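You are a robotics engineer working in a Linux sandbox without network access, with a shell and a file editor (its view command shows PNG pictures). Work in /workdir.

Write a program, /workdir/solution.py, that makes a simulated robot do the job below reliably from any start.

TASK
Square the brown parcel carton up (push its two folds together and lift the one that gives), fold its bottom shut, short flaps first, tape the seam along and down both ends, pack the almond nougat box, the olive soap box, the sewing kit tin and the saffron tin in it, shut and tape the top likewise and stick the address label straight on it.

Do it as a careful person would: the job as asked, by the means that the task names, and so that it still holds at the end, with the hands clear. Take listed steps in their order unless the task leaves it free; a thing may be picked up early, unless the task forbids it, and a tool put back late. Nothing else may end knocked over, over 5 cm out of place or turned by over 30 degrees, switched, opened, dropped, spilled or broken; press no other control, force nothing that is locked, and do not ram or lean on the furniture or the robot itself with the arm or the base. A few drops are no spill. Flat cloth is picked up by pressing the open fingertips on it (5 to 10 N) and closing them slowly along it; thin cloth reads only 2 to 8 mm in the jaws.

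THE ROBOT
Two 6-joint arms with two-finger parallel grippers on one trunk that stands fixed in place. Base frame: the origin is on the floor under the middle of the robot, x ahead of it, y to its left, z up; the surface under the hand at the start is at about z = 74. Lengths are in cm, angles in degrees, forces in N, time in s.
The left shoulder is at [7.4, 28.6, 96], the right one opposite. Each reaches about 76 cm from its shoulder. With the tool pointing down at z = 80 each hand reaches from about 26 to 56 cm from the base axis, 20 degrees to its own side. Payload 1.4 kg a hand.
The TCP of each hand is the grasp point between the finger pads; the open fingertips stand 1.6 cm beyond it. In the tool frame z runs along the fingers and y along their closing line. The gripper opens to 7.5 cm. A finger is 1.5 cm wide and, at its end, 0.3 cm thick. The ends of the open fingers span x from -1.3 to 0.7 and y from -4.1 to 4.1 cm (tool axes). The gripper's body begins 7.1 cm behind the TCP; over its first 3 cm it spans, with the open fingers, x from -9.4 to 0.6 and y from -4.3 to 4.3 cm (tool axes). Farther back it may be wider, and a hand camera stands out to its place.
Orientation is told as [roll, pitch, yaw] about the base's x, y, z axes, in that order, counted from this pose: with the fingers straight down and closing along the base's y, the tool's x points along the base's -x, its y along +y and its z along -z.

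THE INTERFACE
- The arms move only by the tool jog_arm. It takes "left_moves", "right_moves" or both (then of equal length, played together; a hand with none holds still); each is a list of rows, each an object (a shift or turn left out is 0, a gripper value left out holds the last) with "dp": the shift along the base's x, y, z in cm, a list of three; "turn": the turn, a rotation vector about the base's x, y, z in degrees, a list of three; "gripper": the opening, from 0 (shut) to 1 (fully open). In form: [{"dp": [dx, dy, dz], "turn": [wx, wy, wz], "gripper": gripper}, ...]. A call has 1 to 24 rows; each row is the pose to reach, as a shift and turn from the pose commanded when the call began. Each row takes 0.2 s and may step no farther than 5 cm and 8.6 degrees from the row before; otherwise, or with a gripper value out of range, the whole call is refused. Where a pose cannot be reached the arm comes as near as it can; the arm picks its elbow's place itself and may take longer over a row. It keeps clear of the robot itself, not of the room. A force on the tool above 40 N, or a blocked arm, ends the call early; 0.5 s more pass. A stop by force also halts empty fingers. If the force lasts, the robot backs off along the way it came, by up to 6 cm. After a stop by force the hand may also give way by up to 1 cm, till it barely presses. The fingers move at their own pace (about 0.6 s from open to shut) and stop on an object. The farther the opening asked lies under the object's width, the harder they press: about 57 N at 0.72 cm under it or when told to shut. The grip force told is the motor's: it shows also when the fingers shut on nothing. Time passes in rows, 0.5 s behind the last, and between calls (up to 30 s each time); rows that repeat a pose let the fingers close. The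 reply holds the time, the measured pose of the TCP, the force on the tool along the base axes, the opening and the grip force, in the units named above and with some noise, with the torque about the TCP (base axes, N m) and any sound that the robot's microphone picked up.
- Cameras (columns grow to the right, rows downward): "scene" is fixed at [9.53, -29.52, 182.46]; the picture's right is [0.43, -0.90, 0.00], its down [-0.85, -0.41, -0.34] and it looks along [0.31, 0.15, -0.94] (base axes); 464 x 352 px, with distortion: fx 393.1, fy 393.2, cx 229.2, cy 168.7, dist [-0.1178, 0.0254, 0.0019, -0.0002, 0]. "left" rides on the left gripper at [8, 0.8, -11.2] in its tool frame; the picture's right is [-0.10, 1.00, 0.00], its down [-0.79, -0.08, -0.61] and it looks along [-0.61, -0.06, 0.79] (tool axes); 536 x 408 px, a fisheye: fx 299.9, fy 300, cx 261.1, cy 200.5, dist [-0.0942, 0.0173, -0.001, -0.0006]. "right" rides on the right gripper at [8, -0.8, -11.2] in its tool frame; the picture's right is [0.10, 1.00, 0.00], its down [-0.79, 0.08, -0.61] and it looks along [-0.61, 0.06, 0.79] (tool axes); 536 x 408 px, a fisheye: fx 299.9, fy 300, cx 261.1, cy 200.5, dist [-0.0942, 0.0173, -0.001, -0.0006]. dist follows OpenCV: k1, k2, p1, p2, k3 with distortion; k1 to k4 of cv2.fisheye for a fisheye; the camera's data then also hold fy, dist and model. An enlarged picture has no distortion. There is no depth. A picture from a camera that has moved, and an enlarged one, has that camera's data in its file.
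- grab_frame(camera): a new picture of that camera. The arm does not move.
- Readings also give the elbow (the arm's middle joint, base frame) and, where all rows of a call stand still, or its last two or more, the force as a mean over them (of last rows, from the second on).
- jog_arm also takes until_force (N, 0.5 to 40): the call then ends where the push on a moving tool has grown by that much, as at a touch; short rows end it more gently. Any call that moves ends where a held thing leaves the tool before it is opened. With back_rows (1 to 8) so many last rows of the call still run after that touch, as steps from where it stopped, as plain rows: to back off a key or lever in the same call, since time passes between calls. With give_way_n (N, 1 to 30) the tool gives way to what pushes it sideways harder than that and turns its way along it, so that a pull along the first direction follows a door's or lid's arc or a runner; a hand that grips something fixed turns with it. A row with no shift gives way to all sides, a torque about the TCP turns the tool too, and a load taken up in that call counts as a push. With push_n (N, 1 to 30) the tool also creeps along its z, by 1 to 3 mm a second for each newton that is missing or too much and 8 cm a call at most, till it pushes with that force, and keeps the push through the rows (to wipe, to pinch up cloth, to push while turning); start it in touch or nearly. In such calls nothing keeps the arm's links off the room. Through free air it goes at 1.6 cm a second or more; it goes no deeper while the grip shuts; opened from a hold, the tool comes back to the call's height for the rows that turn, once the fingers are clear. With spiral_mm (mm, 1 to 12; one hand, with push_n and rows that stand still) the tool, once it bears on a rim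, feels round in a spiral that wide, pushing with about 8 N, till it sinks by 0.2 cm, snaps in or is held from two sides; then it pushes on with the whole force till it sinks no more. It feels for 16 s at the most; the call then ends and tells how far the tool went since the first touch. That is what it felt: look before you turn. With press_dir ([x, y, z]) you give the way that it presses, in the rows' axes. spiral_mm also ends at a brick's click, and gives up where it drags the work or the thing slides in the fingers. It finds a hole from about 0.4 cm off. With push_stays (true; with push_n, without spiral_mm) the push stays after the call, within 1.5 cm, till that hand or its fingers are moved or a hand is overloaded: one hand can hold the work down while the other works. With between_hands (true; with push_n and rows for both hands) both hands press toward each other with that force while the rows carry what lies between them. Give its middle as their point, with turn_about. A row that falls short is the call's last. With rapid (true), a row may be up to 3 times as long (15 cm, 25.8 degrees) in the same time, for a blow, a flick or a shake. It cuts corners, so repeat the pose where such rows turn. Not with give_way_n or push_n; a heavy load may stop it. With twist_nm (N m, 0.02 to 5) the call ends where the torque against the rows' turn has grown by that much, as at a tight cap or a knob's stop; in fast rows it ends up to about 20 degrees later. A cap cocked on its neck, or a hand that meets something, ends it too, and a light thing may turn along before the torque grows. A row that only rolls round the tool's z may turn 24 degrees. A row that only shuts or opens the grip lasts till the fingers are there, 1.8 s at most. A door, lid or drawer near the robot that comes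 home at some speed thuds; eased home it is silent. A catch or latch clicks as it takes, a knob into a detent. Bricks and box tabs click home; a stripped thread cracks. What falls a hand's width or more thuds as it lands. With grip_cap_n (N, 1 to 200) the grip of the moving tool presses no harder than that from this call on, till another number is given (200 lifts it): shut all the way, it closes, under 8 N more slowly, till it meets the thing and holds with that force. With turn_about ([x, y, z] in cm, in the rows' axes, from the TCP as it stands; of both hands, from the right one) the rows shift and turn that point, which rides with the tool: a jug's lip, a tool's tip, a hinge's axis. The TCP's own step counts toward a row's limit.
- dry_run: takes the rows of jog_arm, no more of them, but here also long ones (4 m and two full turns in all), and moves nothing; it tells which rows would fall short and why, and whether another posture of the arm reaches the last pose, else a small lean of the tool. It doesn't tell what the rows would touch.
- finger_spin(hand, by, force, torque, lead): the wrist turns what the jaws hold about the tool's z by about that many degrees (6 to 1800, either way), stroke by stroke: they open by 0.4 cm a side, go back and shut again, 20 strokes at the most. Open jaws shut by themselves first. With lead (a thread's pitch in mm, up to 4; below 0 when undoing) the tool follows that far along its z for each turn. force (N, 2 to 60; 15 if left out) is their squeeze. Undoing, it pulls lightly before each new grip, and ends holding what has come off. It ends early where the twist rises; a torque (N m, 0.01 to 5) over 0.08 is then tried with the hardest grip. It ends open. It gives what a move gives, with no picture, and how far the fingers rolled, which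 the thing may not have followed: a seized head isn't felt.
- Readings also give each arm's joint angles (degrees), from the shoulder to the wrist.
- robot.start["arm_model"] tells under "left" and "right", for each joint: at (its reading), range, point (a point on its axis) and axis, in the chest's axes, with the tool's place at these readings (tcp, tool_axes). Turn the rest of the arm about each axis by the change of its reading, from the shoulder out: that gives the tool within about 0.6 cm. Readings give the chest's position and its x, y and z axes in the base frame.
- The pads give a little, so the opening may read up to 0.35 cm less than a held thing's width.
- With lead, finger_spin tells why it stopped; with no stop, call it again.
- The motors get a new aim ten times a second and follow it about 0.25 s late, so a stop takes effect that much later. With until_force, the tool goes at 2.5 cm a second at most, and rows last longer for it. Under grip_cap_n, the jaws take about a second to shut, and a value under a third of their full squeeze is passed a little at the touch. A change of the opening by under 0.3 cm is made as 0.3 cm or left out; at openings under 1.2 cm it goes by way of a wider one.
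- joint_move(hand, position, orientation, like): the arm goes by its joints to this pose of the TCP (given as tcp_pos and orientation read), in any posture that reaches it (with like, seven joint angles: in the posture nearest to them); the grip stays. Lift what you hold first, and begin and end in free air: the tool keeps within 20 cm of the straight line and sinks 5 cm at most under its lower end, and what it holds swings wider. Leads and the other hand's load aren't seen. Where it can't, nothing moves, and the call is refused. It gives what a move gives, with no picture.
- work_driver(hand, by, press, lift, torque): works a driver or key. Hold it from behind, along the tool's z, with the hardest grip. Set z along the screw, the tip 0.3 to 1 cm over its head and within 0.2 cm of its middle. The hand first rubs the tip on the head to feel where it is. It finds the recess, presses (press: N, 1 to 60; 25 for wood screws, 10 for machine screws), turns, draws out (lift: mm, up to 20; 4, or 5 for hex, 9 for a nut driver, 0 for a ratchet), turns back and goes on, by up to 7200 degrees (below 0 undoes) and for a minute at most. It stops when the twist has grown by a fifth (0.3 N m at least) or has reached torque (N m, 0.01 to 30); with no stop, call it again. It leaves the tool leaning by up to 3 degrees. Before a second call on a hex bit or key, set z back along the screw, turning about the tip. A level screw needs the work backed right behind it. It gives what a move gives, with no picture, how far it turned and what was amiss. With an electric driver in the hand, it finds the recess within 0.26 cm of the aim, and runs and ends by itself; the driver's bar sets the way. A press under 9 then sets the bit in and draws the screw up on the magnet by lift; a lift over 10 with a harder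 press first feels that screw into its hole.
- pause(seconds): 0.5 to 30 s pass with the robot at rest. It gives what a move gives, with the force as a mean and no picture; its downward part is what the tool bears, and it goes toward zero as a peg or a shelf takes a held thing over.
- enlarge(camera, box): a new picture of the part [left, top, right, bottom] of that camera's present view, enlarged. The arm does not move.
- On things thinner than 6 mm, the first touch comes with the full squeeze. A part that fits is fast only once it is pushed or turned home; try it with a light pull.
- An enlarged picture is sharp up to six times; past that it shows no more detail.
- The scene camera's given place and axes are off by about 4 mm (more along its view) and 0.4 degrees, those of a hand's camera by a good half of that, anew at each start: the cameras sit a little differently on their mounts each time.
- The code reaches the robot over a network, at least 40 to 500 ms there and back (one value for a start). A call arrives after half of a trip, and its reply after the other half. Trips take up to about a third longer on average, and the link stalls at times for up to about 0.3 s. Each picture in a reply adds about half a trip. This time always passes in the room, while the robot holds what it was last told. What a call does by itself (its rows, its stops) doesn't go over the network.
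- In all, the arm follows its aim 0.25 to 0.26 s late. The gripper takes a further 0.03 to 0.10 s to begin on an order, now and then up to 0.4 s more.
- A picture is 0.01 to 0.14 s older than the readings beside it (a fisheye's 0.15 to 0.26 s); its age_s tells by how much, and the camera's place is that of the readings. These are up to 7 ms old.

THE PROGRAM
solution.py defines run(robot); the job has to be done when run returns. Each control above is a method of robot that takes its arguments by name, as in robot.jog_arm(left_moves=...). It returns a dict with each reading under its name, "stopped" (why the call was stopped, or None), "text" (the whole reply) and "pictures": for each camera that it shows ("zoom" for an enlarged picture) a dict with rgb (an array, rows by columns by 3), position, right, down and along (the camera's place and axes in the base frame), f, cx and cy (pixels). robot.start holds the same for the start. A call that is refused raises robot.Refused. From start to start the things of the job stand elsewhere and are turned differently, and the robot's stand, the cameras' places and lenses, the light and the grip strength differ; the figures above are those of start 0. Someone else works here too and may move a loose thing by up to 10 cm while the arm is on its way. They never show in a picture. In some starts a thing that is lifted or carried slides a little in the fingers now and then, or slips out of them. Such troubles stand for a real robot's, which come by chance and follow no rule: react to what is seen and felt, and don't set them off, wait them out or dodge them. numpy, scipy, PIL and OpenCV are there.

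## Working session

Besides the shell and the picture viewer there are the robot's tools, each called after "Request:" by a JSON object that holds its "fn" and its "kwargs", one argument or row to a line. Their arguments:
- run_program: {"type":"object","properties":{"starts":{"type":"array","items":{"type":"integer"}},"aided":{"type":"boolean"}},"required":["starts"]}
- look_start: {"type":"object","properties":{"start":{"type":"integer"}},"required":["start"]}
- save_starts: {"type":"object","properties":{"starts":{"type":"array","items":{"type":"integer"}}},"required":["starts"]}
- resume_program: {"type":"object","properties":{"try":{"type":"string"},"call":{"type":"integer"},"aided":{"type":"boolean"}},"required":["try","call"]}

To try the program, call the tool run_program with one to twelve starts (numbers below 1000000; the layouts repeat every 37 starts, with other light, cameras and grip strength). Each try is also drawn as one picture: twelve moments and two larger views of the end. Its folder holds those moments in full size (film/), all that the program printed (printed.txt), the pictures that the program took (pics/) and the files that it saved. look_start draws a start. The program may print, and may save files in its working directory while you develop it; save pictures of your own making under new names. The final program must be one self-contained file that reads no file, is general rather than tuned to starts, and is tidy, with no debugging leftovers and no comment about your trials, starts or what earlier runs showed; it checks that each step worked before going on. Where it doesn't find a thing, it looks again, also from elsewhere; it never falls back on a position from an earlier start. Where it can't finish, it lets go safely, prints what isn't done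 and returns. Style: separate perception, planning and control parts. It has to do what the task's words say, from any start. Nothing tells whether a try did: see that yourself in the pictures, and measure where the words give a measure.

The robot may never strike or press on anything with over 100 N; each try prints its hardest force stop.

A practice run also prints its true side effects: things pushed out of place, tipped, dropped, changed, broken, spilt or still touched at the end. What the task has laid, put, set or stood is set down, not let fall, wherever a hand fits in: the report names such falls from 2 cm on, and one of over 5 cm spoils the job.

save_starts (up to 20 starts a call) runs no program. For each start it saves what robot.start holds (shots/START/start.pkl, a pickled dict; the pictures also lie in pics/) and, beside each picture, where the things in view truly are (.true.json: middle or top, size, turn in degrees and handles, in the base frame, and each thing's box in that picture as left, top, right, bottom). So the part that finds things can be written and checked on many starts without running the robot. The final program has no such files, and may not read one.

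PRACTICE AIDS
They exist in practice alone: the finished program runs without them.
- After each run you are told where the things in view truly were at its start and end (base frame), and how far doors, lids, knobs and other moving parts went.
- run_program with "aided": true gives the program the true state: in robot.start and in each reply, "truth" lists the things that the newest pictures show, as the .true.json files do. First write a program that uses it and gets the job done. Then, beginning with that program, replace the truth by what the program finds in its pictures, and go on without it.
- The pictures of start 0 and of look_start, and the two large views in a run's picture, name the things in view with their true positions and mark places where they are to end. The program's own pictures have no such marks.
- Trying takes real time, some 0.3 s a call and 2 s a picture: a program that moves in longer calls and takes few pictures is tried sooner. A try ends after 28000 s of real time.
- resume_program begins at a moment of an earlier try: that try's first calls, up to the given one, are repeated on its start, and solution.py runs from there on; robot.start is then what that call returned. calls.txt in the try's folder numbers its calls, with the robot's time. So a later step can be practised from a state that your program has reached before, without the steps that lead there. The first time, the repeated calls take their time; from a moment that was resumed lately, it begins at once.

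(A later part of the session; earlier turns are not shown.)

```bash
cd /workdir && cat src/plan.py src/control.py
```

```text
# ======================================================================================
# Planning: the robot is a set of balls (x, y, z, radius), the room a set of blocks
# ======================================================================================

FINGER_END = np.array([(x, y, 1.6) for x in (-1.3, 0.7) for y in (-0.3, 0.3)])
HAND_BODY = np.array(
    [(x, y, -8.6, 1.5) for x in (-7.9, -4.4, -0.9) for y in (-2.8, 0, 2.8)]
    + [(x, y, -7.2, 0.1) for x in (-9.3, -7, -4.4, -2, 0.5) for y in (-4.2, 4.2)]
    + [(-9.3, y, -7.2, 0.1) for y in (-2, 0, 2)]
    + [(-4.4, 0, -12.5, 3.7), (-4.4, 0, -16.6, 3.7), (1, 0, -13, 1.5), (4, 0, -13, 1.5), (8, 0, -12, 2.6)])
UPPER_ARM_BODY = np.array([(0, 0, z, 4.2) for z in (0, 7, 14, 20, 26.4)])
FOREARM_BODY = np.array([(x, 0, 6, 3.7) for x in (3, 7, 11, 15, 20, 24.5)])


def block(T, size):
    return T, np.asarray(size, float) / 2


def span(low, high):
    return block(pose((vec(*low) + vec(*high)) / 2), vec(*high) - vec(*low))


def placed(T, balls):
    return np.column_stack([apply(T, balls[:, :3]), balls[:, 3]])


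def finger_balls(opening, tips):
    balls = []
    for s in ((0.0, 0.18) if tips else ()) + (0.36, 0.55, 0.78):
        half = (1 - s) * (opening / 2 + 0.2) + s * 3.9
        balls += [(x, y, 1.6 - 8.7 * s, 0.1) for x in (0.6, -0.4 - 2.8 * s, -1.3 - 5.7 * s) for y in (-half, half)]
    return np.array(balls)


class Body:
    """One arm with its hand at some opening, and whatever it holds (balls in the tool frame)."""

    def __init__(self, hand, opening=0.0, held=None, tips=True):
        self.hand = hand
        self.tool = np.vstack([finger_balls(opening, tips), HAND_BODY] + ([] if held is None else [held]))

    def at_joints(self, q):
        _, shoulder, elbow, _, _, tcp = arm_frames(self.hand, q)
        return np.vstack([placed(tcp, self.tool), placed(elbow, FOREARM_BODY), placed(shoulder, UPPER_ARM_BODY)])

    def at(self, T):
        return self.at_joints(joints_for(self.hand, T)[0])


class Obstacles:
    """Blocks, and the balls of the other arm, to keep clear of."""

    def __init__(self, blocks, balls=None):
        self.middles = np.array([T[:3, 3] for T, _ in blocks])
        self.axes = np.array([T[:3, :3] for T, _ in blocks])
        self.halves = np.array([half for _, half in blocks])
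        self.balls = balls

    def gap(self, balls):
        d = np.abs((balls[None, :, :3] - self.middles[:, None]) @ self.axes) - self.halves[:, None]
        least = (np.linalg.norm(np.maximum(d, 0), axis=2) + np.minimum(d.max(axis=2), 0) - balls[:, 3]).min()
        return least if self.balls is None else min(least, arms_gap(balls, self.balls))


def arms_gap(A, B):
    return (cdist(A[:, :3], B[:, :3]) - A[:, 3:] - B[:, 3]).min() - 1.0


def margin(body, stroke, enough=-99.0):
    """The least room (cm) that a stroke of (pose, obstacles) leaves to them and to the arm's limits."""
    solved = [joints_for(body.hand, T) for T, _ in stroke]
    least = min(spare for _, spare in solved) / 4
    for (q, _), (_, obstacles) in zip(solved, stroke):
        if least < enough:
            break
        least = min(least, obstacles.gap(body.at_joints(q)))
    return least


def best_of(body, options, stroke, ample=1.5):
    """Of (cost, choice) options the choice whose stroke leaves most room for the least cost, and that room."""
    score, found = -99.0, (None, -99.0)
    for cost, choice in sorted(options, key=lambda option: option[0]):
        if ample - cost <= score:
            break
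        room = margin(body, stroke(choice), score + cost)
        if min(room, ample) - cost > score:
            score, found = min(room, ample) - cost, (choice, room)
    return found


def touching(point, R, push):
    """TCP pose with the foremost corner of the shut fingertips, along push, at this point."""
    ahead = FINGER_END @ (R.T @ np.asarray(push, float))
    weight = np.exp(6 * (ahead - ahead.max()) / np.linalg.norm(push))
    return pose(np.asarray(point, float) - R @ (weight @ FINGER_END / weight.sum()), R)


def pushing(hand, point, R, push, force):
    """Command that has the shut fingertips push along push with this force at this point."""
    return pressing(hand, touching(point, R, push), force * unit(push), point)


def joint_line(qa, qb, every):
    n = max(1, math.ceil(np.abs((qb - qa) * vec(1.6, 1.5, 1.2, 1, 1, 0.8)).max() / every))
    return [qa + (qb - qa) * k / n for k in range(1, n + 1)]


def rest_pose(hand):
    """Folded up, where the arm hides little of the table."""
    return pose((24, 29, 108), down(0, 30)) if hand == "left" else pose((18, -50, 106), down(-55, 30))


def route(body, A, B, obstacles):
    """Joint way points from A to B through free air, and the room by which the way falls short."""
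    hand = body.hand
    poses = [A, B]
    for T in (A, B):
        back = T @ pose((0, 0, -7))
        poses += [back, shifted(T, 6 * EZ), shifted(T, 13 * EZ), shifted(back, 10 * EZ), shifted(T, 22 * EZ)]
    side = -MIRROR[hand]
    poses += [rest_pose(hand)] + [pose((x, side * y, z), down(side * (y - 30), lean))
                                  for x, y, z, lean in ((36, 28, 100, 10), (38, 26, 112, 55), (42, 8, 112, 55))]
    solved = [joints_for(hand, T) for T in poses]
    nodes = [np.clip(q, JOINT_LOW, JOINT_HIGH) for k, (q, spare) in enumerate(solved) if k < 2 or spare > 1]
    ends = [(T[:3, 3], obstacles.gap(body.at_joints(q))) for T, q in zip((A, B), nodes)]

    def lack(qa, qb):
        worst = 0.0
        for q in joint_line(qa, qb, 4.0):
            tcp = arm_frames(hand, q)[-1][:3, 3]
            wanted = min([2.5] + [gap - 0.4 + 0.12 * np.linalg.norm(tcp - p) for p, gap in ends])
            worst = max(worst, wanted - obstacles.gap(body.at_joints(q)))
        return worst

    lacks = {}
    costs = np.array([[np.abs(qa - qb).max() + 0.3 * np.abs(qa - qb).sum() + 5 for qb in nodes] for qa in nodes])
    while True:
        before = dijkstra(costs, indices=0, return_predecessors=True)[1]
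        way = [1]
        while way[0] != 0:
            way.insert(0, before[way[0]])
        edges = list(zip(way, way[1:]))
        unknown = [edge for edge in edges if edge not in lacks]
        if not unknown:
            return [nodes[k] for k in way], max(lacks[edge] for edge in edges)
        for i, j in unknown:
            lacks[i, j] = lacks[j, i] = lack(nodes[i], nodes[j])
            costs[i, j] = costs[j, i] = costs[i, j] + 400 * lacks[i, j] + 1000 * (lacks[i, j] > 1)


# --------------------------------------------------------------------------------------
# The things of the job
# --------------------------------------------------------------------------------------

LONG, SHORT, WALL, FLAP, CARD = 24.35, 17.35, 10.1, 8.5, 0.35
SIDES = {"left": (EY, LONG), "right": (-EY, LONG), "far": (EX, SHORT), "near": (-EX, SHORT)}


class Carton:
    """The squared carton. Its frame lies amid the walls, y along the long ones, z along the tube.

    upper and lower hold how far the flaps at its +z and -z ends are folded in (90: shut)."""

    def __init__(self, T, upper=0.0, lower=0.0):
        self.T = T
        self.upper, self.lower = dict.fromkeys(SIDES, upper), dict.fromkeys(SIDES, lower)

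    @property
    def yaw(self):
        return yaw_of(self.T[:3, 1]) - 90

    def moved(self, T):
        other = Carton(T)
        other.upper, other.lower = dict(self.upper), dict(self.lower)
        return other

    def outward(self, side):
        return self.T[:3, :3] @ SIDES[side][0]

    def flap_frame(self, side, angle, end=1):
        """Frame on a flap's crease: z along the flap, x out of its outer face."""
        out, across = SIDES[side]
        x, z = out * cosd(angle) + end * EZ * sind(angle), end * EZ * cosd(angle) - out * sind(angle)
        lift = CARD * (side in ("near", "far"))
        return self.T @ pose(out * across / 2 + end * EZ * (WALL / 2 + lift), np.column_stack([x, np.cross(z, x), z]))

    def blocks(self, without=()):
        found = []
        for side, (out, across) in SIDES.items():
            width = LONG + SHORT - across
            wall = self.flap_frame(side, 0)
            found.append(block(pose(apply(self.T, out * across / 2), wall[:3, :3]), (CARD, width, WALL)))
            for end, angles in ((1, self.upper), (-1, self.lower)):
                if end < 0 or side not in without:
                    middle = self.flap_frame(side, angles[side], end) @ pose((0, 0, FLAP / 2))
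                    found.append(block(middle, (CARD, width, FLAP)))
        return found


def carton_pose(x, y, yaw, tilt=90.0, legs=FLAP):
    """The carton on the table: lying with its +z end to the robot (tilt 0), standing (90), or between."""
    below = WALL / 2 + legs
    height = (SHORT + CARD) / 2 * abs(cosd(tilt)) + below * sind(tilt)
    return pose((x, y, TABLE + height), rot(EZ, yaw) @ rot(EY, tilt - 90))


class Room:
    """What is known to stand around: lists of blocks by name, and the carton."""

    def __init__(self):
        self.things = {"table": [span((17, -120, 60), (120, 80, TABLE))],
                       "trunk": [span((-20, -52, 60), (15.5, 52, 85)), span((-20, -5, 60), (3, 5, 170))],
                       "wall": [span((-40, 42, 60), (120, 90, 170))]}
        self.carton = None

    def blocks(self, without=()):
        found = [b for name, blocks in self.things.items() if name not in without for b in blocks]
        if self.carton is not None and "carton" not in without:
            found += self.carton.blocks(without)
        return found

    def around(self, carton, without=(), balls=None):
        """Obstacles with the carton at another place."""
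        return Obstacles(self.blocks(("carton", *without)) + carton.blocks(without), balls)


# ======================================================================================
# Control
# ======================================================================================

class Failure(Exception):
    """A step could not be done."""


def other(hand):
    return HANDS[hand == "left"]


class Arms:
    """Moves the two arms and keeps track of what they were last told."""

    def __init__(self, robot, room):
        self.robot, self.room = robot, room
        self.state = dict(robot.start)
        self.aim = {hand: self.at(hand) for hand in HANDS}
        self.held = dict.fromkeys(HANDS)
        self.weight = dict.fromkeys(HANDS)
        self.heard = []

    def at(self, hand):
        R = Rotation.from_euler("xyz", self.state[hand + "_orientation"], degrees=True).as_matrix()
        return pose(self.state[hand + "_tcp_pos"], R @ TOOL_DOWN)

    def fingertip(self, hand):
        return apply(self.at(hand), FINGER_END.mean(axis=0))

    def opening(self, hand):
        return self.state[hand + "_opening"]

    def force(self, hand):
        return vec(*self.state[hand + "_ft_force"])

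    def body(self, hand, opening=None, tips=True):
        return Body(hand, self.opening(hand) if opening is None else opening, self.held[hand], tips)

    def obstacles(self, hand=None, without=()):
        """The room and, if a hand is named, the other arm as it stands."""
        balls = None if hand is None else self.body(other(hand)).at(self.at(other(hand)))
        return Obstacles(self.room.blocks(without), balls)

    def call(self, name, **arguments):
        reply = getattr(self.robot, name)(**arguments)
        self.state.update(reply)
        self.heard += [sound.strip() for sound in (reply.get("heard") or "").split(",") if sound.strip()]
        return reply

    def look(self, camera):
        return Camera(self.call("grab_frame", camera=camera)["pictures"][camera])

    def enlarge(self, camera, box):
        return Camera(self.call("enlarge", camera=camera, box=[int(b) for b in box])["pictures"]["zoom"])

    def wait(self, seconds):
        while seconds >= 0.5:
            self.call("pause", seconds=min(seconds, 30))
            seconds -= 30

    def bearing(self, hand, T, loads=()):
        """The command that holds the hand at T with what it carries, and with these further loads."""
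        carried = [] if self.weight[hand] is None else [(self.weight[hand][0] * EZ, apply(T, self.weight[hand][1]))]
        return exerting(hand, T, carried + list(loads))

    def play(self, rows, grip=None, **options):
        """Send rows of poses, as many for each hand. Returns None, or why the arms stopped short."""
        for first in range(0, len(next(iter(rows.values()))), 24):
            moves = {}
            for hand, poses in rows.items():
                A = self.aim[hand]
                jaws = {"gripper": grip[hand] / 7.5} if grip and hand in grip else {}
                moves[hand + "_moves"] = [dict(dp=(T[:3, 3] - A[:3, 3]).tolist(),
                                               turn=rotvec(T[:3, :3] @ A[:3, :3].T).tolist(), **jaws)
                                          for T in poses[first:first + 24]]
            reply = self.call("jog_arm", **moves, **options)
            stop = reply["stopped"] or next((key for key in reply if "out of reach" in key), None)
            for hand, poses in rows.items():
                self.aim[hand] = self.bearing(hand, self.at(hand)) if stop else poses[first:first + 24][-1]
            if stop:
                return stop
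        return None

    def move(self, ways, step=3.0, turn=6.0, hold=1, grip=None, **options):
        """Go through way points, a list for each hand, on straight lines and in step with each other."""
        rows = {hand: [] for hand in ways}
        last = {hand: self.aim[hand] for hand in ways}
        for k in range(max(len(way) for way in ways.values())):
            goal = {hand: way[min(k, len(way) - 1)] for hand, way in ways.items()}
            count = max(1, *(math.ceil(max(d / step, a / turn) - 1e-6) for d, a in
                             (apart(last[hand], goal[hand]) for hand in ways)))
            for hand in ways:
                rows[hand] += [blend(last[hand], goal[hand], (i + 1) / count) for i in range(count)]
            last = goal
        return self.play({hand: rows[hand] + [last[hand]] * hold for hand in ways}, grip, **options)

    def grip(self, hand, opening, force=200, hold=2):
        self.move({hand: [self.aim[hand]]}, hold=hold, grip={hand: opening}, grip_cap_n=force)
        return self.opening(hand)

    def travel(self, goals, grip=None, without=()):
        """Bring hands to these poses through free air, round whatever is in the way."""
        for attempt in range(3):
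            stop = None
            for ways in self.schedule(goals, grip or {}, without):
                ways = {hand: [self.bearing(hand, arm_frames(hand, q)[-1]) for q in way] for hand, way in ways.items()}
                slow = any(self.weight[hand] for hand in ways)
                stop = stop or self.move(ways, step=3.5 if slow else 4.8, turn=5.0 if slow else 7.5, grip=grip)
            if stop is None:
                return self.true_up(goals)
        raise Failure("an arm cannot get to where it is needed")

    def true_up(self, goals):
        """In free air: take up what the readings still differ from these poses."""
        gaps = {hand: apart(self.at(hand), T) for hand, T in goals.items()}
        astray = [hand for hand, (distance, angle) in gaps.items() if distance > 0.7 or angle > 2.5]
        for hand in astray:
            self.aim[hand] = self.bearing(hand, self.at(hand))
        if astray:
            self.move({hand: [self.bearing(hand, goals[hand])] for hand in astray})

    def schedule(self, goals, grip, without):
        """Joint rows for the hands: together if they stay apart, else one after the other."""
        bodies = {hand: self.body(hand, max(self.opening(hand), grip.get(hand, 0))) for hand in HANDS}
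        blocks, plans = self.room.blocks(without), []
        for order in itertools.permutations(goals):
            stands, ways, worst = {hand: self.at(hand) for hand in HANDS}, {}, 0.0
            for hand in order:
                obstacles = Obstacles(blocks, bodies[other(hand)].at(stands[other(hand)]))
                nodes, lack = route(bodies[hand], stands[hand], goals[hand], obstacles)
                ways[hand] = [q for qa, qb in zip(nodes, nodes[1:]) for q in joint_line(qa, qb, 6.5)]
                stands[hand], worst = goals[hand], max(worst, lack)
            plans.append((worst, ways))
            if worst < 0.3:
                break
        ways = min(plans, key=lambda plan: plan[0])[1]
        if len(ways) == 2:
            count = max(len(way) for way in ways.values())
            even = {hand: [way[math.ceil((k + 1) * len(way) / count) - 1] for k in range(count)]
                    for hand, way in ways.items()}
            if all(arms_gap(bodies["left"].at_joints(a), bodies["right"].at_joints(b)) > 2
                   for a, b in zip(even["left"], even["right"])):
                return [even]
        return [{hand: way} for hand, way in ways.items()]
```

```bash
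cd /workdir && cat src/dev.py src/strokes.py src/skills.py
```

```text
# ---- development only ----
import pickle
np.set_printoptions(suppress=True, linewidth=200, precision=2)
_Arms = Arms
class Arms(_Arms):
    def __init__(self, robot, room):
        super().__init__(robot, room)
        self.n = globals().get('N0', 0); self.log = []; self.extra = None
        if globals().get('AIM0'): self.aim = {h: np.array(T) for h, T in AIM0.items()}
    def call(self, name, **k):
        r = super().call(name, **k); self.n += 1
        if r.get('heard'): print('  HEARD', self.n, r['heard'])
        if r.get('stopped'): print('  STOP', self.n, r['stopped'][:110])
        for key in r:
            if 'out of reach' in key: print('  SHORT', self.n, key[:5], r[key][:110])
        return r
    def play(self, rows, grip=None, **o):
        for h, P in rows.items():
            m = min((reach(h, T), k) for k, T in enumerate(P))
            if m[0] < -1.5: print('  !! reach', self.n, h, round(m[0], 1), np.round(joints_for(h, P[m[1]])[0]))
        s = super().play(rows, grip, **o)
        self.log.append((self.n, dict(self.aim))); pickle.dump(self.log, open('log.pkl', 'wb'))
        return s
    def truth(self):
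        return {t["name"].replace("brown parcel carton ", ""): t for t in self.state.get("truth", [])}
    def show(self, tag="", hands=HANDS):
        s = f"[{self.n}] {tag}"
        for h in hands:
            T, A = self.at(h), self.aim[h]
            s += f" | {h[0]} {np.round(T[:3, 3], 1)} e{np.round(T[:3, 3] - A[:3, 3], 1)} r{np.round(rotvec(T[:3, :3] @ A[:3, :3].T), 0)} F{np.round(self.force(h), 0)} o{self.opening(h)}"
        print(s)
    def zoom_at(self, P, r):
        if not hasattr(self, 'scene'): self.scene = self.look('scene')
        s = self.scene; u, v = s.project(np.array(P, float)); k = r * s.f[0] / np.linalg.norm(np.array(P) - s.T[:3, 3])
        return self.enlarge("scene", [max(0, u - k), max(0, v - k * .76), min(464, u + k), min(352, v + k * .76)])
_route = route
def route(body, A, B, obstacles):
    nodes, lack = _route(body, A, B, obstacles)
    if lack > .8: print('  route lacks', body.hand, round(lack, 1), len(nodes))
    return nodes, lack
def leaflet_blocks(foot, y, yaw=0):
    return [block(pose((foot, y, TABLE), rot(EZ, yaw) @ rot(EY, 32)) @ pose((5, 0, 15.5)), (10, 41, 31.5))]
def room7():
    r = Room()
    r.things.update(wall=[span((-40, 54, 60), (120, 90, 170))], leaflet=leaflet_blocks(72, -3.5), gun=[block(pose((48, 26.3, 76.9)), (30.7, 12.5, 5.8))], feeder=[block(pose((53.1, 42.5, 77.7)), (16, 12, 7.6))],
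                    goods=[span((30, -55, 74), (66, -27, 77.6))], rest=[span((30, -100, 74), (70, -55, 82))])
    return r
def flaps(a, tag=''):
    a.look('scene'); T = a.truth()
    print(f"[{a.n}] {tag}", {k.replace(" flap", "").replace("bottom", "b").replace("top", "t"): round(t["now"]) for k, t in T.items() if "now" in t and (abs(t["now"]) > 3 and "back wall" not in k)}, T.get("inside", {}).get("top"), T.get("inside", {}).get("yaw"))
def boxrep(a, tag=''):
    a.look('scene'); T = a.truth(); g = lambda k, f: T.get(k, {}).get(f)
    ax = g('left wall', 'axis') or g('right wall', 'axis') or [0, 0, 0]
    print(f'[{a.n}]', tag, 'L', g('left wall', 'centre'), 'R', g('right wall', 'centre'), 'sq', g('left wall', 'now') or g('right wall', 'now'), 'tilt', round(math.degrees(math.atan2(ax[2], -ax[0]))),
          '| tips', *[np.round(a.fingertip(h), 1) for h in HANDS], 'F', *[np.round(a.force(h)) for h in HANDS])
def crep(a, tag=''):
    a.look('scene'); T = a.truth(); C = inv(a.room.carton.T); s = ''
    for k, t in T.items():
        if 'now' in t and ('wall' in k and 'back' not in k or 'flap' in k and t['pivot'][2] > a.room.carton.T[2, 3]):
            s += f" {k.split()[0][0]}{k.split()[1][0]} {t['now']:.0f}" + (f"@{np.round(apply(C, t['pivot'])[:2], 1)}" if 'flap' in k else '')
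    print(f'[{a.n}]', tag, s, '| tips', *[np.round(apply(C, a.fingertip(h)) - 5.05 * EZ, 1) for h in HANDS], 'F', *[np.round(C[:3, :3] @ a.force(h)) for h in HANDS])


# --------------------------------------------------------------------------------------
# Strokes
# --------------------------------------------------------------------------------------

def tool_options(yaw=0.0, lean=10.0, side=0.0):
    """Tool orientations as (cost, rotation); the nearer to the one named, the cheaper."""
    return [(abs(dy) / 120 + abs(dl) / 80 + abs(ds) / 80, down(yaw + dy, lean + dl, side + ds))
            for dy in (0, -15, 15, -30, 30, -50, 50, -75, 75) for dl in (0, -15, 15, 30, 45)
            for ds in (0, -10, 10, -25, 25, -45, 45) if abs(side + ds) <= 65 and lean + dl <= 80]


def glide(carton, start, end, legs, count):
    """The carton between two (x, y, yaw, tilt) placings, always just on the table."""
    return [carton.moved(carton_pose(*(vec(*start) + s * (vec(*end) - vec(*start))), legs))
            for s in np.linspace(0, 1, count)]


def flap_hold(carton, slant, along, flip, tip=0.0, off=0.0):
    """TCP pose at the far upper flap; the hand may slant along the flap and tip outward from it."""
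    R = rot(EY, tip) @ tool_axes(-cosd(slant) * EZ - sind(slant) * EY, flip * EX)
    return carton.flap_frame("far", 0) @ pose((0, along, FLAP - 2.3 - max(tip, 0) / 30 + off), R)


def plan_carry(room, cartons):
    """The hand, and its poses before, at and after these placings of the carton, with which it holds the far flap."""
    obstacles = [room.around(carton) for carton in cartons]
    tilts = [math.degrees(math.acos(carton.T[2, 2].clip(-1, 1))) for carton in cartons]

    def poses(grip, first, last):
        tips = [max(first - tilts[0] + tilt, 0) + last * max(1 - tilt / 30, 0) for tilt in tilts]
        return ([flap_hold(cartons[0], *grip, tips[0], 5.0)] + [flap_hold(c, *grip, tip) for c, tip in zip(cartons, tips)]
                + [flap_hold(cartons[-1], *grip, last, 4.5)])

    around = [obstacles[0], *obstacles, obstacles[-1]]
    options = [(abs(slant) / 150 + abs(along) / 12 + first / 150 - last / 40, ((slant, along, flip), first, last))
               for slant in range(-60, 61, 10) for along in (0, 3, -3) for flip in (1, -1)
               for first in ((12, 24, 36) if tilts[0] > 45 else (0,)) for last in (0, -12)]
    plans = [(best_of(Body(hand, 6.0), options, lambda choice: list(zip(poses(*choice), around)), 1.4), hand) for hand in HANDS]
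    (choice, spare), hand = max(plans, key=lambda plan: min(plan[0][1], 1.4))
    print('carry', hand, choice, spare)
    return hand, poses(*choice), spare


def slanted_options(toward, lean, yaws=range(-180, 180, 15)):
    """Tool orientations as (cost, rotation), the cheapest tipped by lean from straight down toward a level direction."""
    return [(abs(dl) / 60 + abs(skew) / 60, from_rotvec((lean + dl) * np.cross(toward, EZ) + skew * toward) @ down(yaw))
            for dl in (0, -12, 12, 25) for skew in (0, -10, 10, -20, 20, -32, 32) for yaw in yaws]


def plan_way(body, options, steps, ample=1.5):
    """An orientation for each step (a function from orientation to pose, obstacles) and the room they leave."""
    costs, axes = np.array([cost for cost, _ in options]), np.array([R for _, R in options])
    turns = np.degrees(np.arccos(np.clip((np.einsum("aij,bij->ab", axes, axes) - 1) / 2, -1, 1)))
    turns = np.where(turns < 35, turns / 40, 99)
    total, links, rooms = np.zeros(len(axes)), [], []
    for command, obstacles in steps:
        links.append(np.argmin(turns + total, axis=1))
        rooms.append(np.array([margin(body, [(command(R), obstacles)], -1.0) for R in axes]))
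        total = np.min(turns + total, axis=1) + costs + 2 * np.maximum(ample - rooms[-1], 0) ** 2
    way = [np.argmin(total)]
    for link in links[:0:-1]:
        way.insert(0, link[way[0]])
    return [axes[k] for k in way], min(room[k] for room, k in zip(rooms, way))


def plan_pair(options, commands, blocks, opening, ample=1.5):
    """Orientations for strokes that the two hands make together; blocks go with the strokes' steps."""
    plans = []
    for order in (HANDS, HANDS[::-1]):
        chosen, least, balls = {}, ample, [None] * len(blocks)
        for hand in order:
            body, around = Body(hand, opening, tips=False), [Obstacles(*pair) for pair in zip(blocks, balls)]
            chosen[hand], spare = plan_way(body, options[hand], list(zip(commands[hand], around)), ample)
            least, balls = min(least, spare), [body.at(command(R)) for command, R in zip(commands[hand], chosen[hand])]
        plans.append((chosen, least))
        if least > 0.7 * ample:
            break
    return max(plans, key=lambda plan: plan[1])


def between(x, marks, axes):
    """The orientation at x of a stroke that has these orientations at these marks."""
    k = np.interp(x, marks, range(len(marks)))
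    low = min(int(k), len(marks) - 2)
    return blend(pose(R=axes[low]), pose(R=axes[low + 1]), k - low)[:3, :3]


class Fold:
    """Two opposite flaps and the hands that fold them in. Open fingertips, side by side, keep the tube square."""

    def __init__(self, room, sides, last, lean, opening):
        self.carton, self.sides, self.opening = room.carton, sides, opening
        self.marks = [-45, 10, 50, 90] + [(90 + last) / 2, last] * (last > 90)
        options, commands, blocks = {}, {}, []
        for hand, side in sides.items():
            inward = -self.carton.outward(side)
            options[hand] = slanted_options(inward, lean, yaw_of(inward) + np.arange(0, 360, 180 if opening else 20))
            commands[hand] = [lambda R, h=hand, a=angle: self.command(h, a, R=R) for angle in self.marks]
        for angle in self.marks:
            ahead = self.carton.moved(self.carton.T)
            ahead.upper.update(dict.fromkeys(sides.values(), max(angle + 20, 0)))
            blocks.append(room.blocks(["carton"]) + ahead.blocks(sides.values() if angle > 45 else ()))
        self.axes, self.spare = plan_pair(options, commands, blocks, opening)

    @staticmethod
    def lever(angle):
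        return np.interp(angle, (30, 80), (6.3, 5.5))

    def force(self, hand, angle):
        """The push that bends the crease on at this angle."""
        torque = np.interp(angle, (-10, 12, 90, 150), (0, 30, 36, 40))
        return -torque / self.lever(angle) * self.carton.flap_frame(self.sides[hand], angle)[:3, 0]

    def command(self, hand, angle, force=(0, 0, 0), lever=None, R=None):
        side = self.sides[hand]
        R = between(angle, self.marks, self.axes[hand]) if R is None else R
        if self.opening:
            line = np.cross(self.carton.flap_frame(side, np.interp(angle, (0, 40, 90), (0, 40, 0)))[:3, 0], R[:, 2])
            R = tool_axes(R[:, 2], line * (line @ R[:, 1]))
        frame = self.carton.flap_frame(side, angle)
        point = apply(frame, (CARD / 2, 0, lever or self.lever(angle)))
        return pressing(hand, touching(point, R, -frame[:3, 0]), force, point)

    def both(self, angle, share):
        return {hand: self.command(hand, angle, share * self.force(hand, angle)) for hand in HANDS}

    def contact(self, hand, T, angle):
        """How far inside and above its flap's crease a hand at T touches."""
        push = -self.carton.flap_frame(self.sides[hand], angle)[:3, 0]
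        point = T[:3, 3] - touching((0, 0, 0), T[:3, :3], push)[:3, 3] + CARD / 2 * push
        out, _, up = apply(inv(self.carton.flap_frame(self.sides[hand], 0)), point)
        return -out, up


def together(commands):
    return {hand: [command[hand] for command in commands] for hand in commands[0]}


def carry(arms, start, end, legs):
    room = arms.room
    cartons = glide(room.carton, start, end, legs, 10 if start[3] < 45 else 5)
    hand, (before, *way, after), spare = plan_carry(room, cartons)
    arms.travel({hand: before, other(hand): rest_pose(other(hand))}, grip={hand: 6.0})
    arms.move({hand: [way[0]]}, step=1.5)
    lifted = [arms.bearing(hand, shifted(T, 0.8 * EZ), [(1.2 * EZ, carton.T[:3, 3])]) for T, carton in zip(way, cartons)]
    risen = 0
    if start[3] < 45:
        risen = 3
        arms.grip(hand, 0, 4, hold=6); print(arms.opening(hand)); boxrep(arms)
        arms.move({hand: lifted[1:risen + 1]}, step=1.2, turn=4.0); print(arms.opening(hand)); boxrep(arms)
    print(arms.grip(hand, 0, 35, hold=5))
    if arms.opening(hand) < .15: raise Failure('missed')
    arms.move({hand: lifted[risen:]}, step=2.0, turn=4.0)
    arms.move({hand: [shifted(way[-1], -0.3 * EZ)]}, step=0.6)
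    room.carton = cartons[-1]
    arms.grip(hand, 3.5)
    arms.move({hand: [after]}); crep(arms, 'stands')


def lay_down(arms, start, end):
    room = arms.room
    spot = vec(-5.5, 0, 0.5)
    first, last = room.carton, room.carton.moved(carton_pose(*end, 0) @ pose(R=rot(EY, 180)))
    turned = lambda hand, R, yaw: rot(EZ, 0.5 * (yaw - start[2])) @ R
    p0, p1 = apply(first.T, spot), apply(last.T, spot)
    top = TABLE + 21.0
    path = [(p0, start[2]), (np.r_[0.7 * p0[:2] + 0.3 * p1[:2], top], start[2]), (np.r_[p1[:2], top], end[2]), (p1 + 3 * EZ, end[2]), (p1, end[2])]
    def command(hand, R, middle, yaw, force, out=0.0):
        inward = MIRROR[hand] * heading(yaw + 90)
        point = middle - inward * (LONG / 2 + 0.1 + out)
        return pressing(hand, touching(point, turned(hand, R, yaw), inward), force * inward + 0.6 * (force > 0) * EZ, point)
    axes = {}
    for hand in HANDS:
        A, B = room.around(first), room.around(last)
        def stroke(R):
            return [(command(hand, R, *path[0], 0, 3), A), (command(hand, R, *path[0], 0), A), (command(hand, R, *path[-1], 0), B),
                    (command(hand, R, *path[2], 0), B), (command(hand, R, *path[-1], 0, 3), B)]
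        axes[hand], spare = best_of(Body(hand, tips=False), tool_options(start[2] / 2, 10, MIRROR[hand] * 55), stroke, 1.2)
        print(hand, spare, axes[hand][:, 2])
    both = lambda *a: {hand: command(hand, axes[hand], *a) for hand in HANDS}
    arms.travel(both(*path[0], 0, 3), grip=dict.fromkeys(HANDS, 0))
    arms.move(together([both(*path[0], 0), both(*path[0], 15)]), step=1.2, turn=3, grip_cap_n=200); boxrep(arms, 'pinched')
    arms.move(together([both(*p, 15) for p in path[1:3]]), step=1.2, hold=3); boxrep(arms, 'hang')
    arms.move(together([both(*p, 15) for p in path[3:]]), step=1.0); boxrep(arms, 'laid')
    arms.move(together([both(*path[-1], 0), both(*path[-1], 0, 3)]), step=1.2, turn=3); boxrep(arms, 'free')
    room.carton = Carton(carton_pose(*end, 0), 0, 90)


def break_crease(arms, fold, hand, brace_height):
    """Fold one flap in, following it as it gives, while the other hand backs the opposite wall."""
    brace, inward = other(hand), -fold.carton.outward(fold.sides[hand])
    backing = lambda force: fold.command(brace, 0, -force * inward, brace_height)
    arms.move(together([fold.both(-30, 0), {hand: fold.command(hand, -30), brace: shifted(backing(0), 2 * inward)},
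                        {hand: fold.command(hand, 0), brace: backing(0)}]), step=2.0, turn=4.0, hold=0)
    angle, shift, effort = 0.0, 0.0, 1.0
    for _ in range(16):
        push = effort * fold.force(hand, angle + 12)
        arms.move({hand: [shifted(fold.command(hand, min(angle + 20, 95), push), shift * inward)],
                   brace: [backing(push @ inward)]}, step=1.2, turn=3.0)
        shift = -fold.contact(brace, arms.at(brace), 0)[0]
        inside, height = fold.contact(hand, arms.at(hand), angle + 10)
        before, angle = angle, math.degrees(math.atan2(inside - shift, height))
        print(f'  {angle:.0f} r{math.hypot(inside-shift,height):.1f} s{shift:.1f} e{effort:.1f}', end=';')
        effort *= 1.15 if angle < before + 7 else 1.0
        if angle > 78:
            break
    crep(arms)
    arms.move({hand: [shifted(fold.command(hand, a), shift * inward) for a in (60, 30, 0, -30)],
               brace: [shifted(backing(0), (shift + 2) * inward)]}, step=2.5, turn=5.0, hold=0)
    return angle > 78


def fold_flaps(arms, sides, last, lean, opening, seconds=0):
    fold = Fold(arms.room, sides, last, lean, opening)
    print('fold spare', fold.spare)
    arms.travel(fold.both(-45, 0), grip=dict.fromkeys(HANDS, opening))
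    if not (break_crease(arms, fold, "left", 1.5) and break_crease(arms, fold, "right", -1.5)): raise Failure('fold')
    way = [fold.both(-30, 0), fold.both(0, 0), fold.both(35, 0)] + [fold.both(angle, min((angle - 40) / 45, 1)) for angle in range(50, last + 1, 10)]
    for k in range(0, len(way), 5):
        arms.move(together(way[k:k + 5]), step=1.5, turn=4.0, hold=2); crep(arms)
    arms.wait(seconds)
    arms.move(together([fold.both(angle, 0) for angle in np.linspace(last, 20, 7)]), step=2.5, hold=0)
    arms.room.carton.upper.update(dict.fromkeys(sides.values(), 95 if last > 90 else 47))
    crep(arms, 'let go')
```

```bash
cd /workdir; cat /tmp/r.py; cat src/e_flap.py src/e_square.py src/e_gun.py
```

```text
N0=34
AIM0= {'left': [[0.320208, 0.944818, -0.069178, 49.155864], [0.579663, -0.253163, -0.774531, 1.652522], [-0.749305, 0.207912, -0.628741, 103.65], [0.0, 0.0, 0.0, 1.0]], 'right': [[-0.496732, 0.819152, 0.286788, 18.0], [0.709406, 0.573576, -0.409576, -50.0], [-0.5, -0.0, -0.866025, 106.0], [0.0, 0.0, 0.0, 1.0]]}
C=vec(40.5,-3,92.4)
def sf(h,t,r=6,x=-2.5,side=25,F=0):
    s=-MIRROR[h]
    p=C+vec(x,s*(12.2-r*sind(t)+.5*cosd(t)),r*cosd(t)+.4*sind(t))
    return P(h,p,down(0,12,-s*side),-F*vec(0,s*cosd(t),sind(t)))
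def lf(h,t,r=6.5,F=0,y=0):
    s=-1 if h=='left' else 1
    p=C+vec(s*(8.7-r*sind(t)+.8*cosd(t)),y-MIRROR[h]*1.0,.4+r*cosd(t)+.4*sind(t))
    return P(h,p,down(0,10 if h=='left' else 25,MIRROR[h]*38),-F*vec(s*cosd(t),0,sind(t)))
def sg(h,t,r=6,F=0,lean=20):
    s=-MIRROR[h]
    p=C+vec(0,s*(12.2-r*sind(t)+.7*cosd(t)),r*cosd(t)+.4*sind(t))
    return P(h,p,down(-90*s,lean),-F*vec(0,s*cosd(t),sind(t)))
def lg(h,t,r=5.8,F=0,y=0):
    s=-1 if h=='left' else 1
    p=C+vec(s*(8.7-r*sind(t)+.8*cosd(t)),y,.4+r*cosd(t)+.4*sind(t))
    return P(h,p,down(0,5 if h=='left' else 25-t/6,MIRROR[h]*40),-F*vec(s*cosd(t),0,sind(t)))
def hold(y,z,F=0,lean=35):
    return P('right',C+vec(0,y,z),down(90,lean),-F*EZ)
def put(R, local, p):
    return pose(np.array(p, float) - R @ np.array(local, float), R)

def gap(a):
    return np.linalg.norm(apply(a.at('left'),(0,0,1.6))-apply(a.at('right'),(0,0,1.6)))

def sq(X,YL,YE,t,f,dn=0,side=None):
    L=vec(X,YL+(YE-YL)*np.clip((t-50)/45,0,1),74); c=L+vec(0,-24-17*cosd(t),17*sind(t)+.5); e=unit(c-L)
    R=down(0,8+min(t,100)*.1,np.interp(t,(0,50,100,130,170),(0,5,-35,-35,-10)) if side is None else side)
    return P('left',L+.4*EY+np.interp(t,(35,50),(0,1.3))*EZ,down(0,8,-22-np.clip(t-30,0,70)*.4),f*e-np.interp(t,(30,40),(1.5,0))*EZ),pressing('right',put(R,(-.3,.6,0),c),-f*e-dn*EZ,c)

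def square(a, L0, yaw0, X, YL, YE):
    u0=heading(yaw0-90)
    R0=down(yaw0,8,0)
    hi=lambda h: pose(np.r_[a.at(h)[:2,3],max(94,a.at(h)[2,3])],a.at(h)[:3,:3])
    a.move(left=[hi('left'),tip(L0-1.5*u0+16*EZ,R0),tip(L0-1.5*u0+6*EZ,R0)],right=[hi('right'),tip(L0+42*u0+16*EZ,R0),tip(L0+42*u0+6*EZ,R0)],grip={'left':0,'right':0},hold=1,step=4)
    a.move(left=tip(L0-1.5*u0-.5*EZ,R0),right=tip(L0+42*u0-.5*EZ,R0),hold=1,step=1.5)
    H=7
    def flat(s,f,h,lean):
        yaw=yaw0*(1-s); L=L0+s*(vec(X,YL,74)-L0); e=unit(heading(yaw-90)*41+h*EZ)
        return P('left',L-.4*e,down(yaw,8,-lean),f*e-2*EZ),P('right',L+41.5*e,down(yaw,8,0),-f*e)
    play(a,[flat(0,0,0,0),flat(0,8,0,0),flat(0,8,H,0)]+[flat(s,8,H,22*s*s) for s in (.25,.5,.75,1)],step=1.5)
    g0=gap(a); f0=8
    for f in (11,14,17,20,23,26,29,32,35):
        play(a,[flat(1,f,H,22)],step=1.5,hold=1); g=gap(a); print(f,round(g-g0,2),end='; ')
        if g<g0-.6: break
        g0=g
    rep(a,'pushed')
    play(a,[sq(X,YL,YE,t,f) for t,f in ((27,min(f,20)),(33,10),(40,6),(50,4))]+[sq(X,YL,YE,t,3 if t<90 else 1.5,np.interp(t,(80,100),(0,3))) for t in range(55,101,5)],step=2); rep(a,'100')

def start_truth(a):
    T=a.truth()
    c=T['inside']; yaw=c['yaw']+90
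    L=np.r_[c['top'][:2],74]+4.5*heading(yaw)+12*heading(yaw+90)
    return L,yaw,T['red tape gun']['centre'][1]
ROLLER=vec(14.1,-5.1,0); COM=vec(2,0,0)
def gun_at(r,t,g):
    X=-cosd(g)*EZ-sind(g)*t; Y=-cosd(g)*t+sind(g)*EZ
    return pose(r,np.column_stack([X,Y,np.cross(X,Y)]))@pose(-ROLLER)
def loaded(h,T,loads):
    q=joints_for(h,T)[0]; w=np.zeros(6)
    for F,p in loads: w+=np.r_[F,np.cross((p-T[:3,3])/100,F)]
    return arm_frames(h,q+np.degrees(jacobian(h,q).T@w/JOINT_STIFFNESS))[-1]@inv(arm_frames(h,q)[-1])@T
def gtruth(a,tag=''):
    t=a.truth().get('red tape gun'); print(tag,{k:v for k,v in t.items() if k not in('name','box')} if t else None)
GF=pose((-4.5,-1.7,0),down(180))
def gcmd(G,F=(0,0,0),g=GF):
    return loaded('left',G@g,[(vec(0,0,4),apply(G,COM)),(np.array(F,float),apply(G,ROLLER))])
def grep(a,tag,g=GF):
    G=a.at('left')@inv(g); 
    print(f'[{a.n}]',tag,'roller',np.round(apply(G,ROLLER),1),'X',np.round(G[:3,0],2),'F',a.state['left_ft_force'],'M',a.state['left_wrist_torque'],a.state['left_opening'],a.state.get('sound',''))
def gun_true(a):
    t=a.truth()['red tape gun']; c=np.array(t['centre']); m=np.array(t['handles'][0])
    Y=a.at('left')[:3,1]; d=c-m
    n=unit(np.cross(d,Y)); X=rot(n,-math.degrees(math.atan2(1.7,9.4)))@unit(d)
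    return pose(c,np.column_stack([X,np.cross(n,X),n]))
def gun_at2(r,g):
    return gun_at(np.array(r,float),-EY,g)
g57=np.array([[0.9377, 0.1003, 0.3328, -12.7132], [-0.0946, 0.995, -0.0336, -1.6697], [-0.3345, 0.0, 0.9424, -0.622], [0.0, 0.0, 0.0, 1.0]])
g57[:3,:3]=Rotation.from_matrix(g57[:3,:3]).as_matrix()
```

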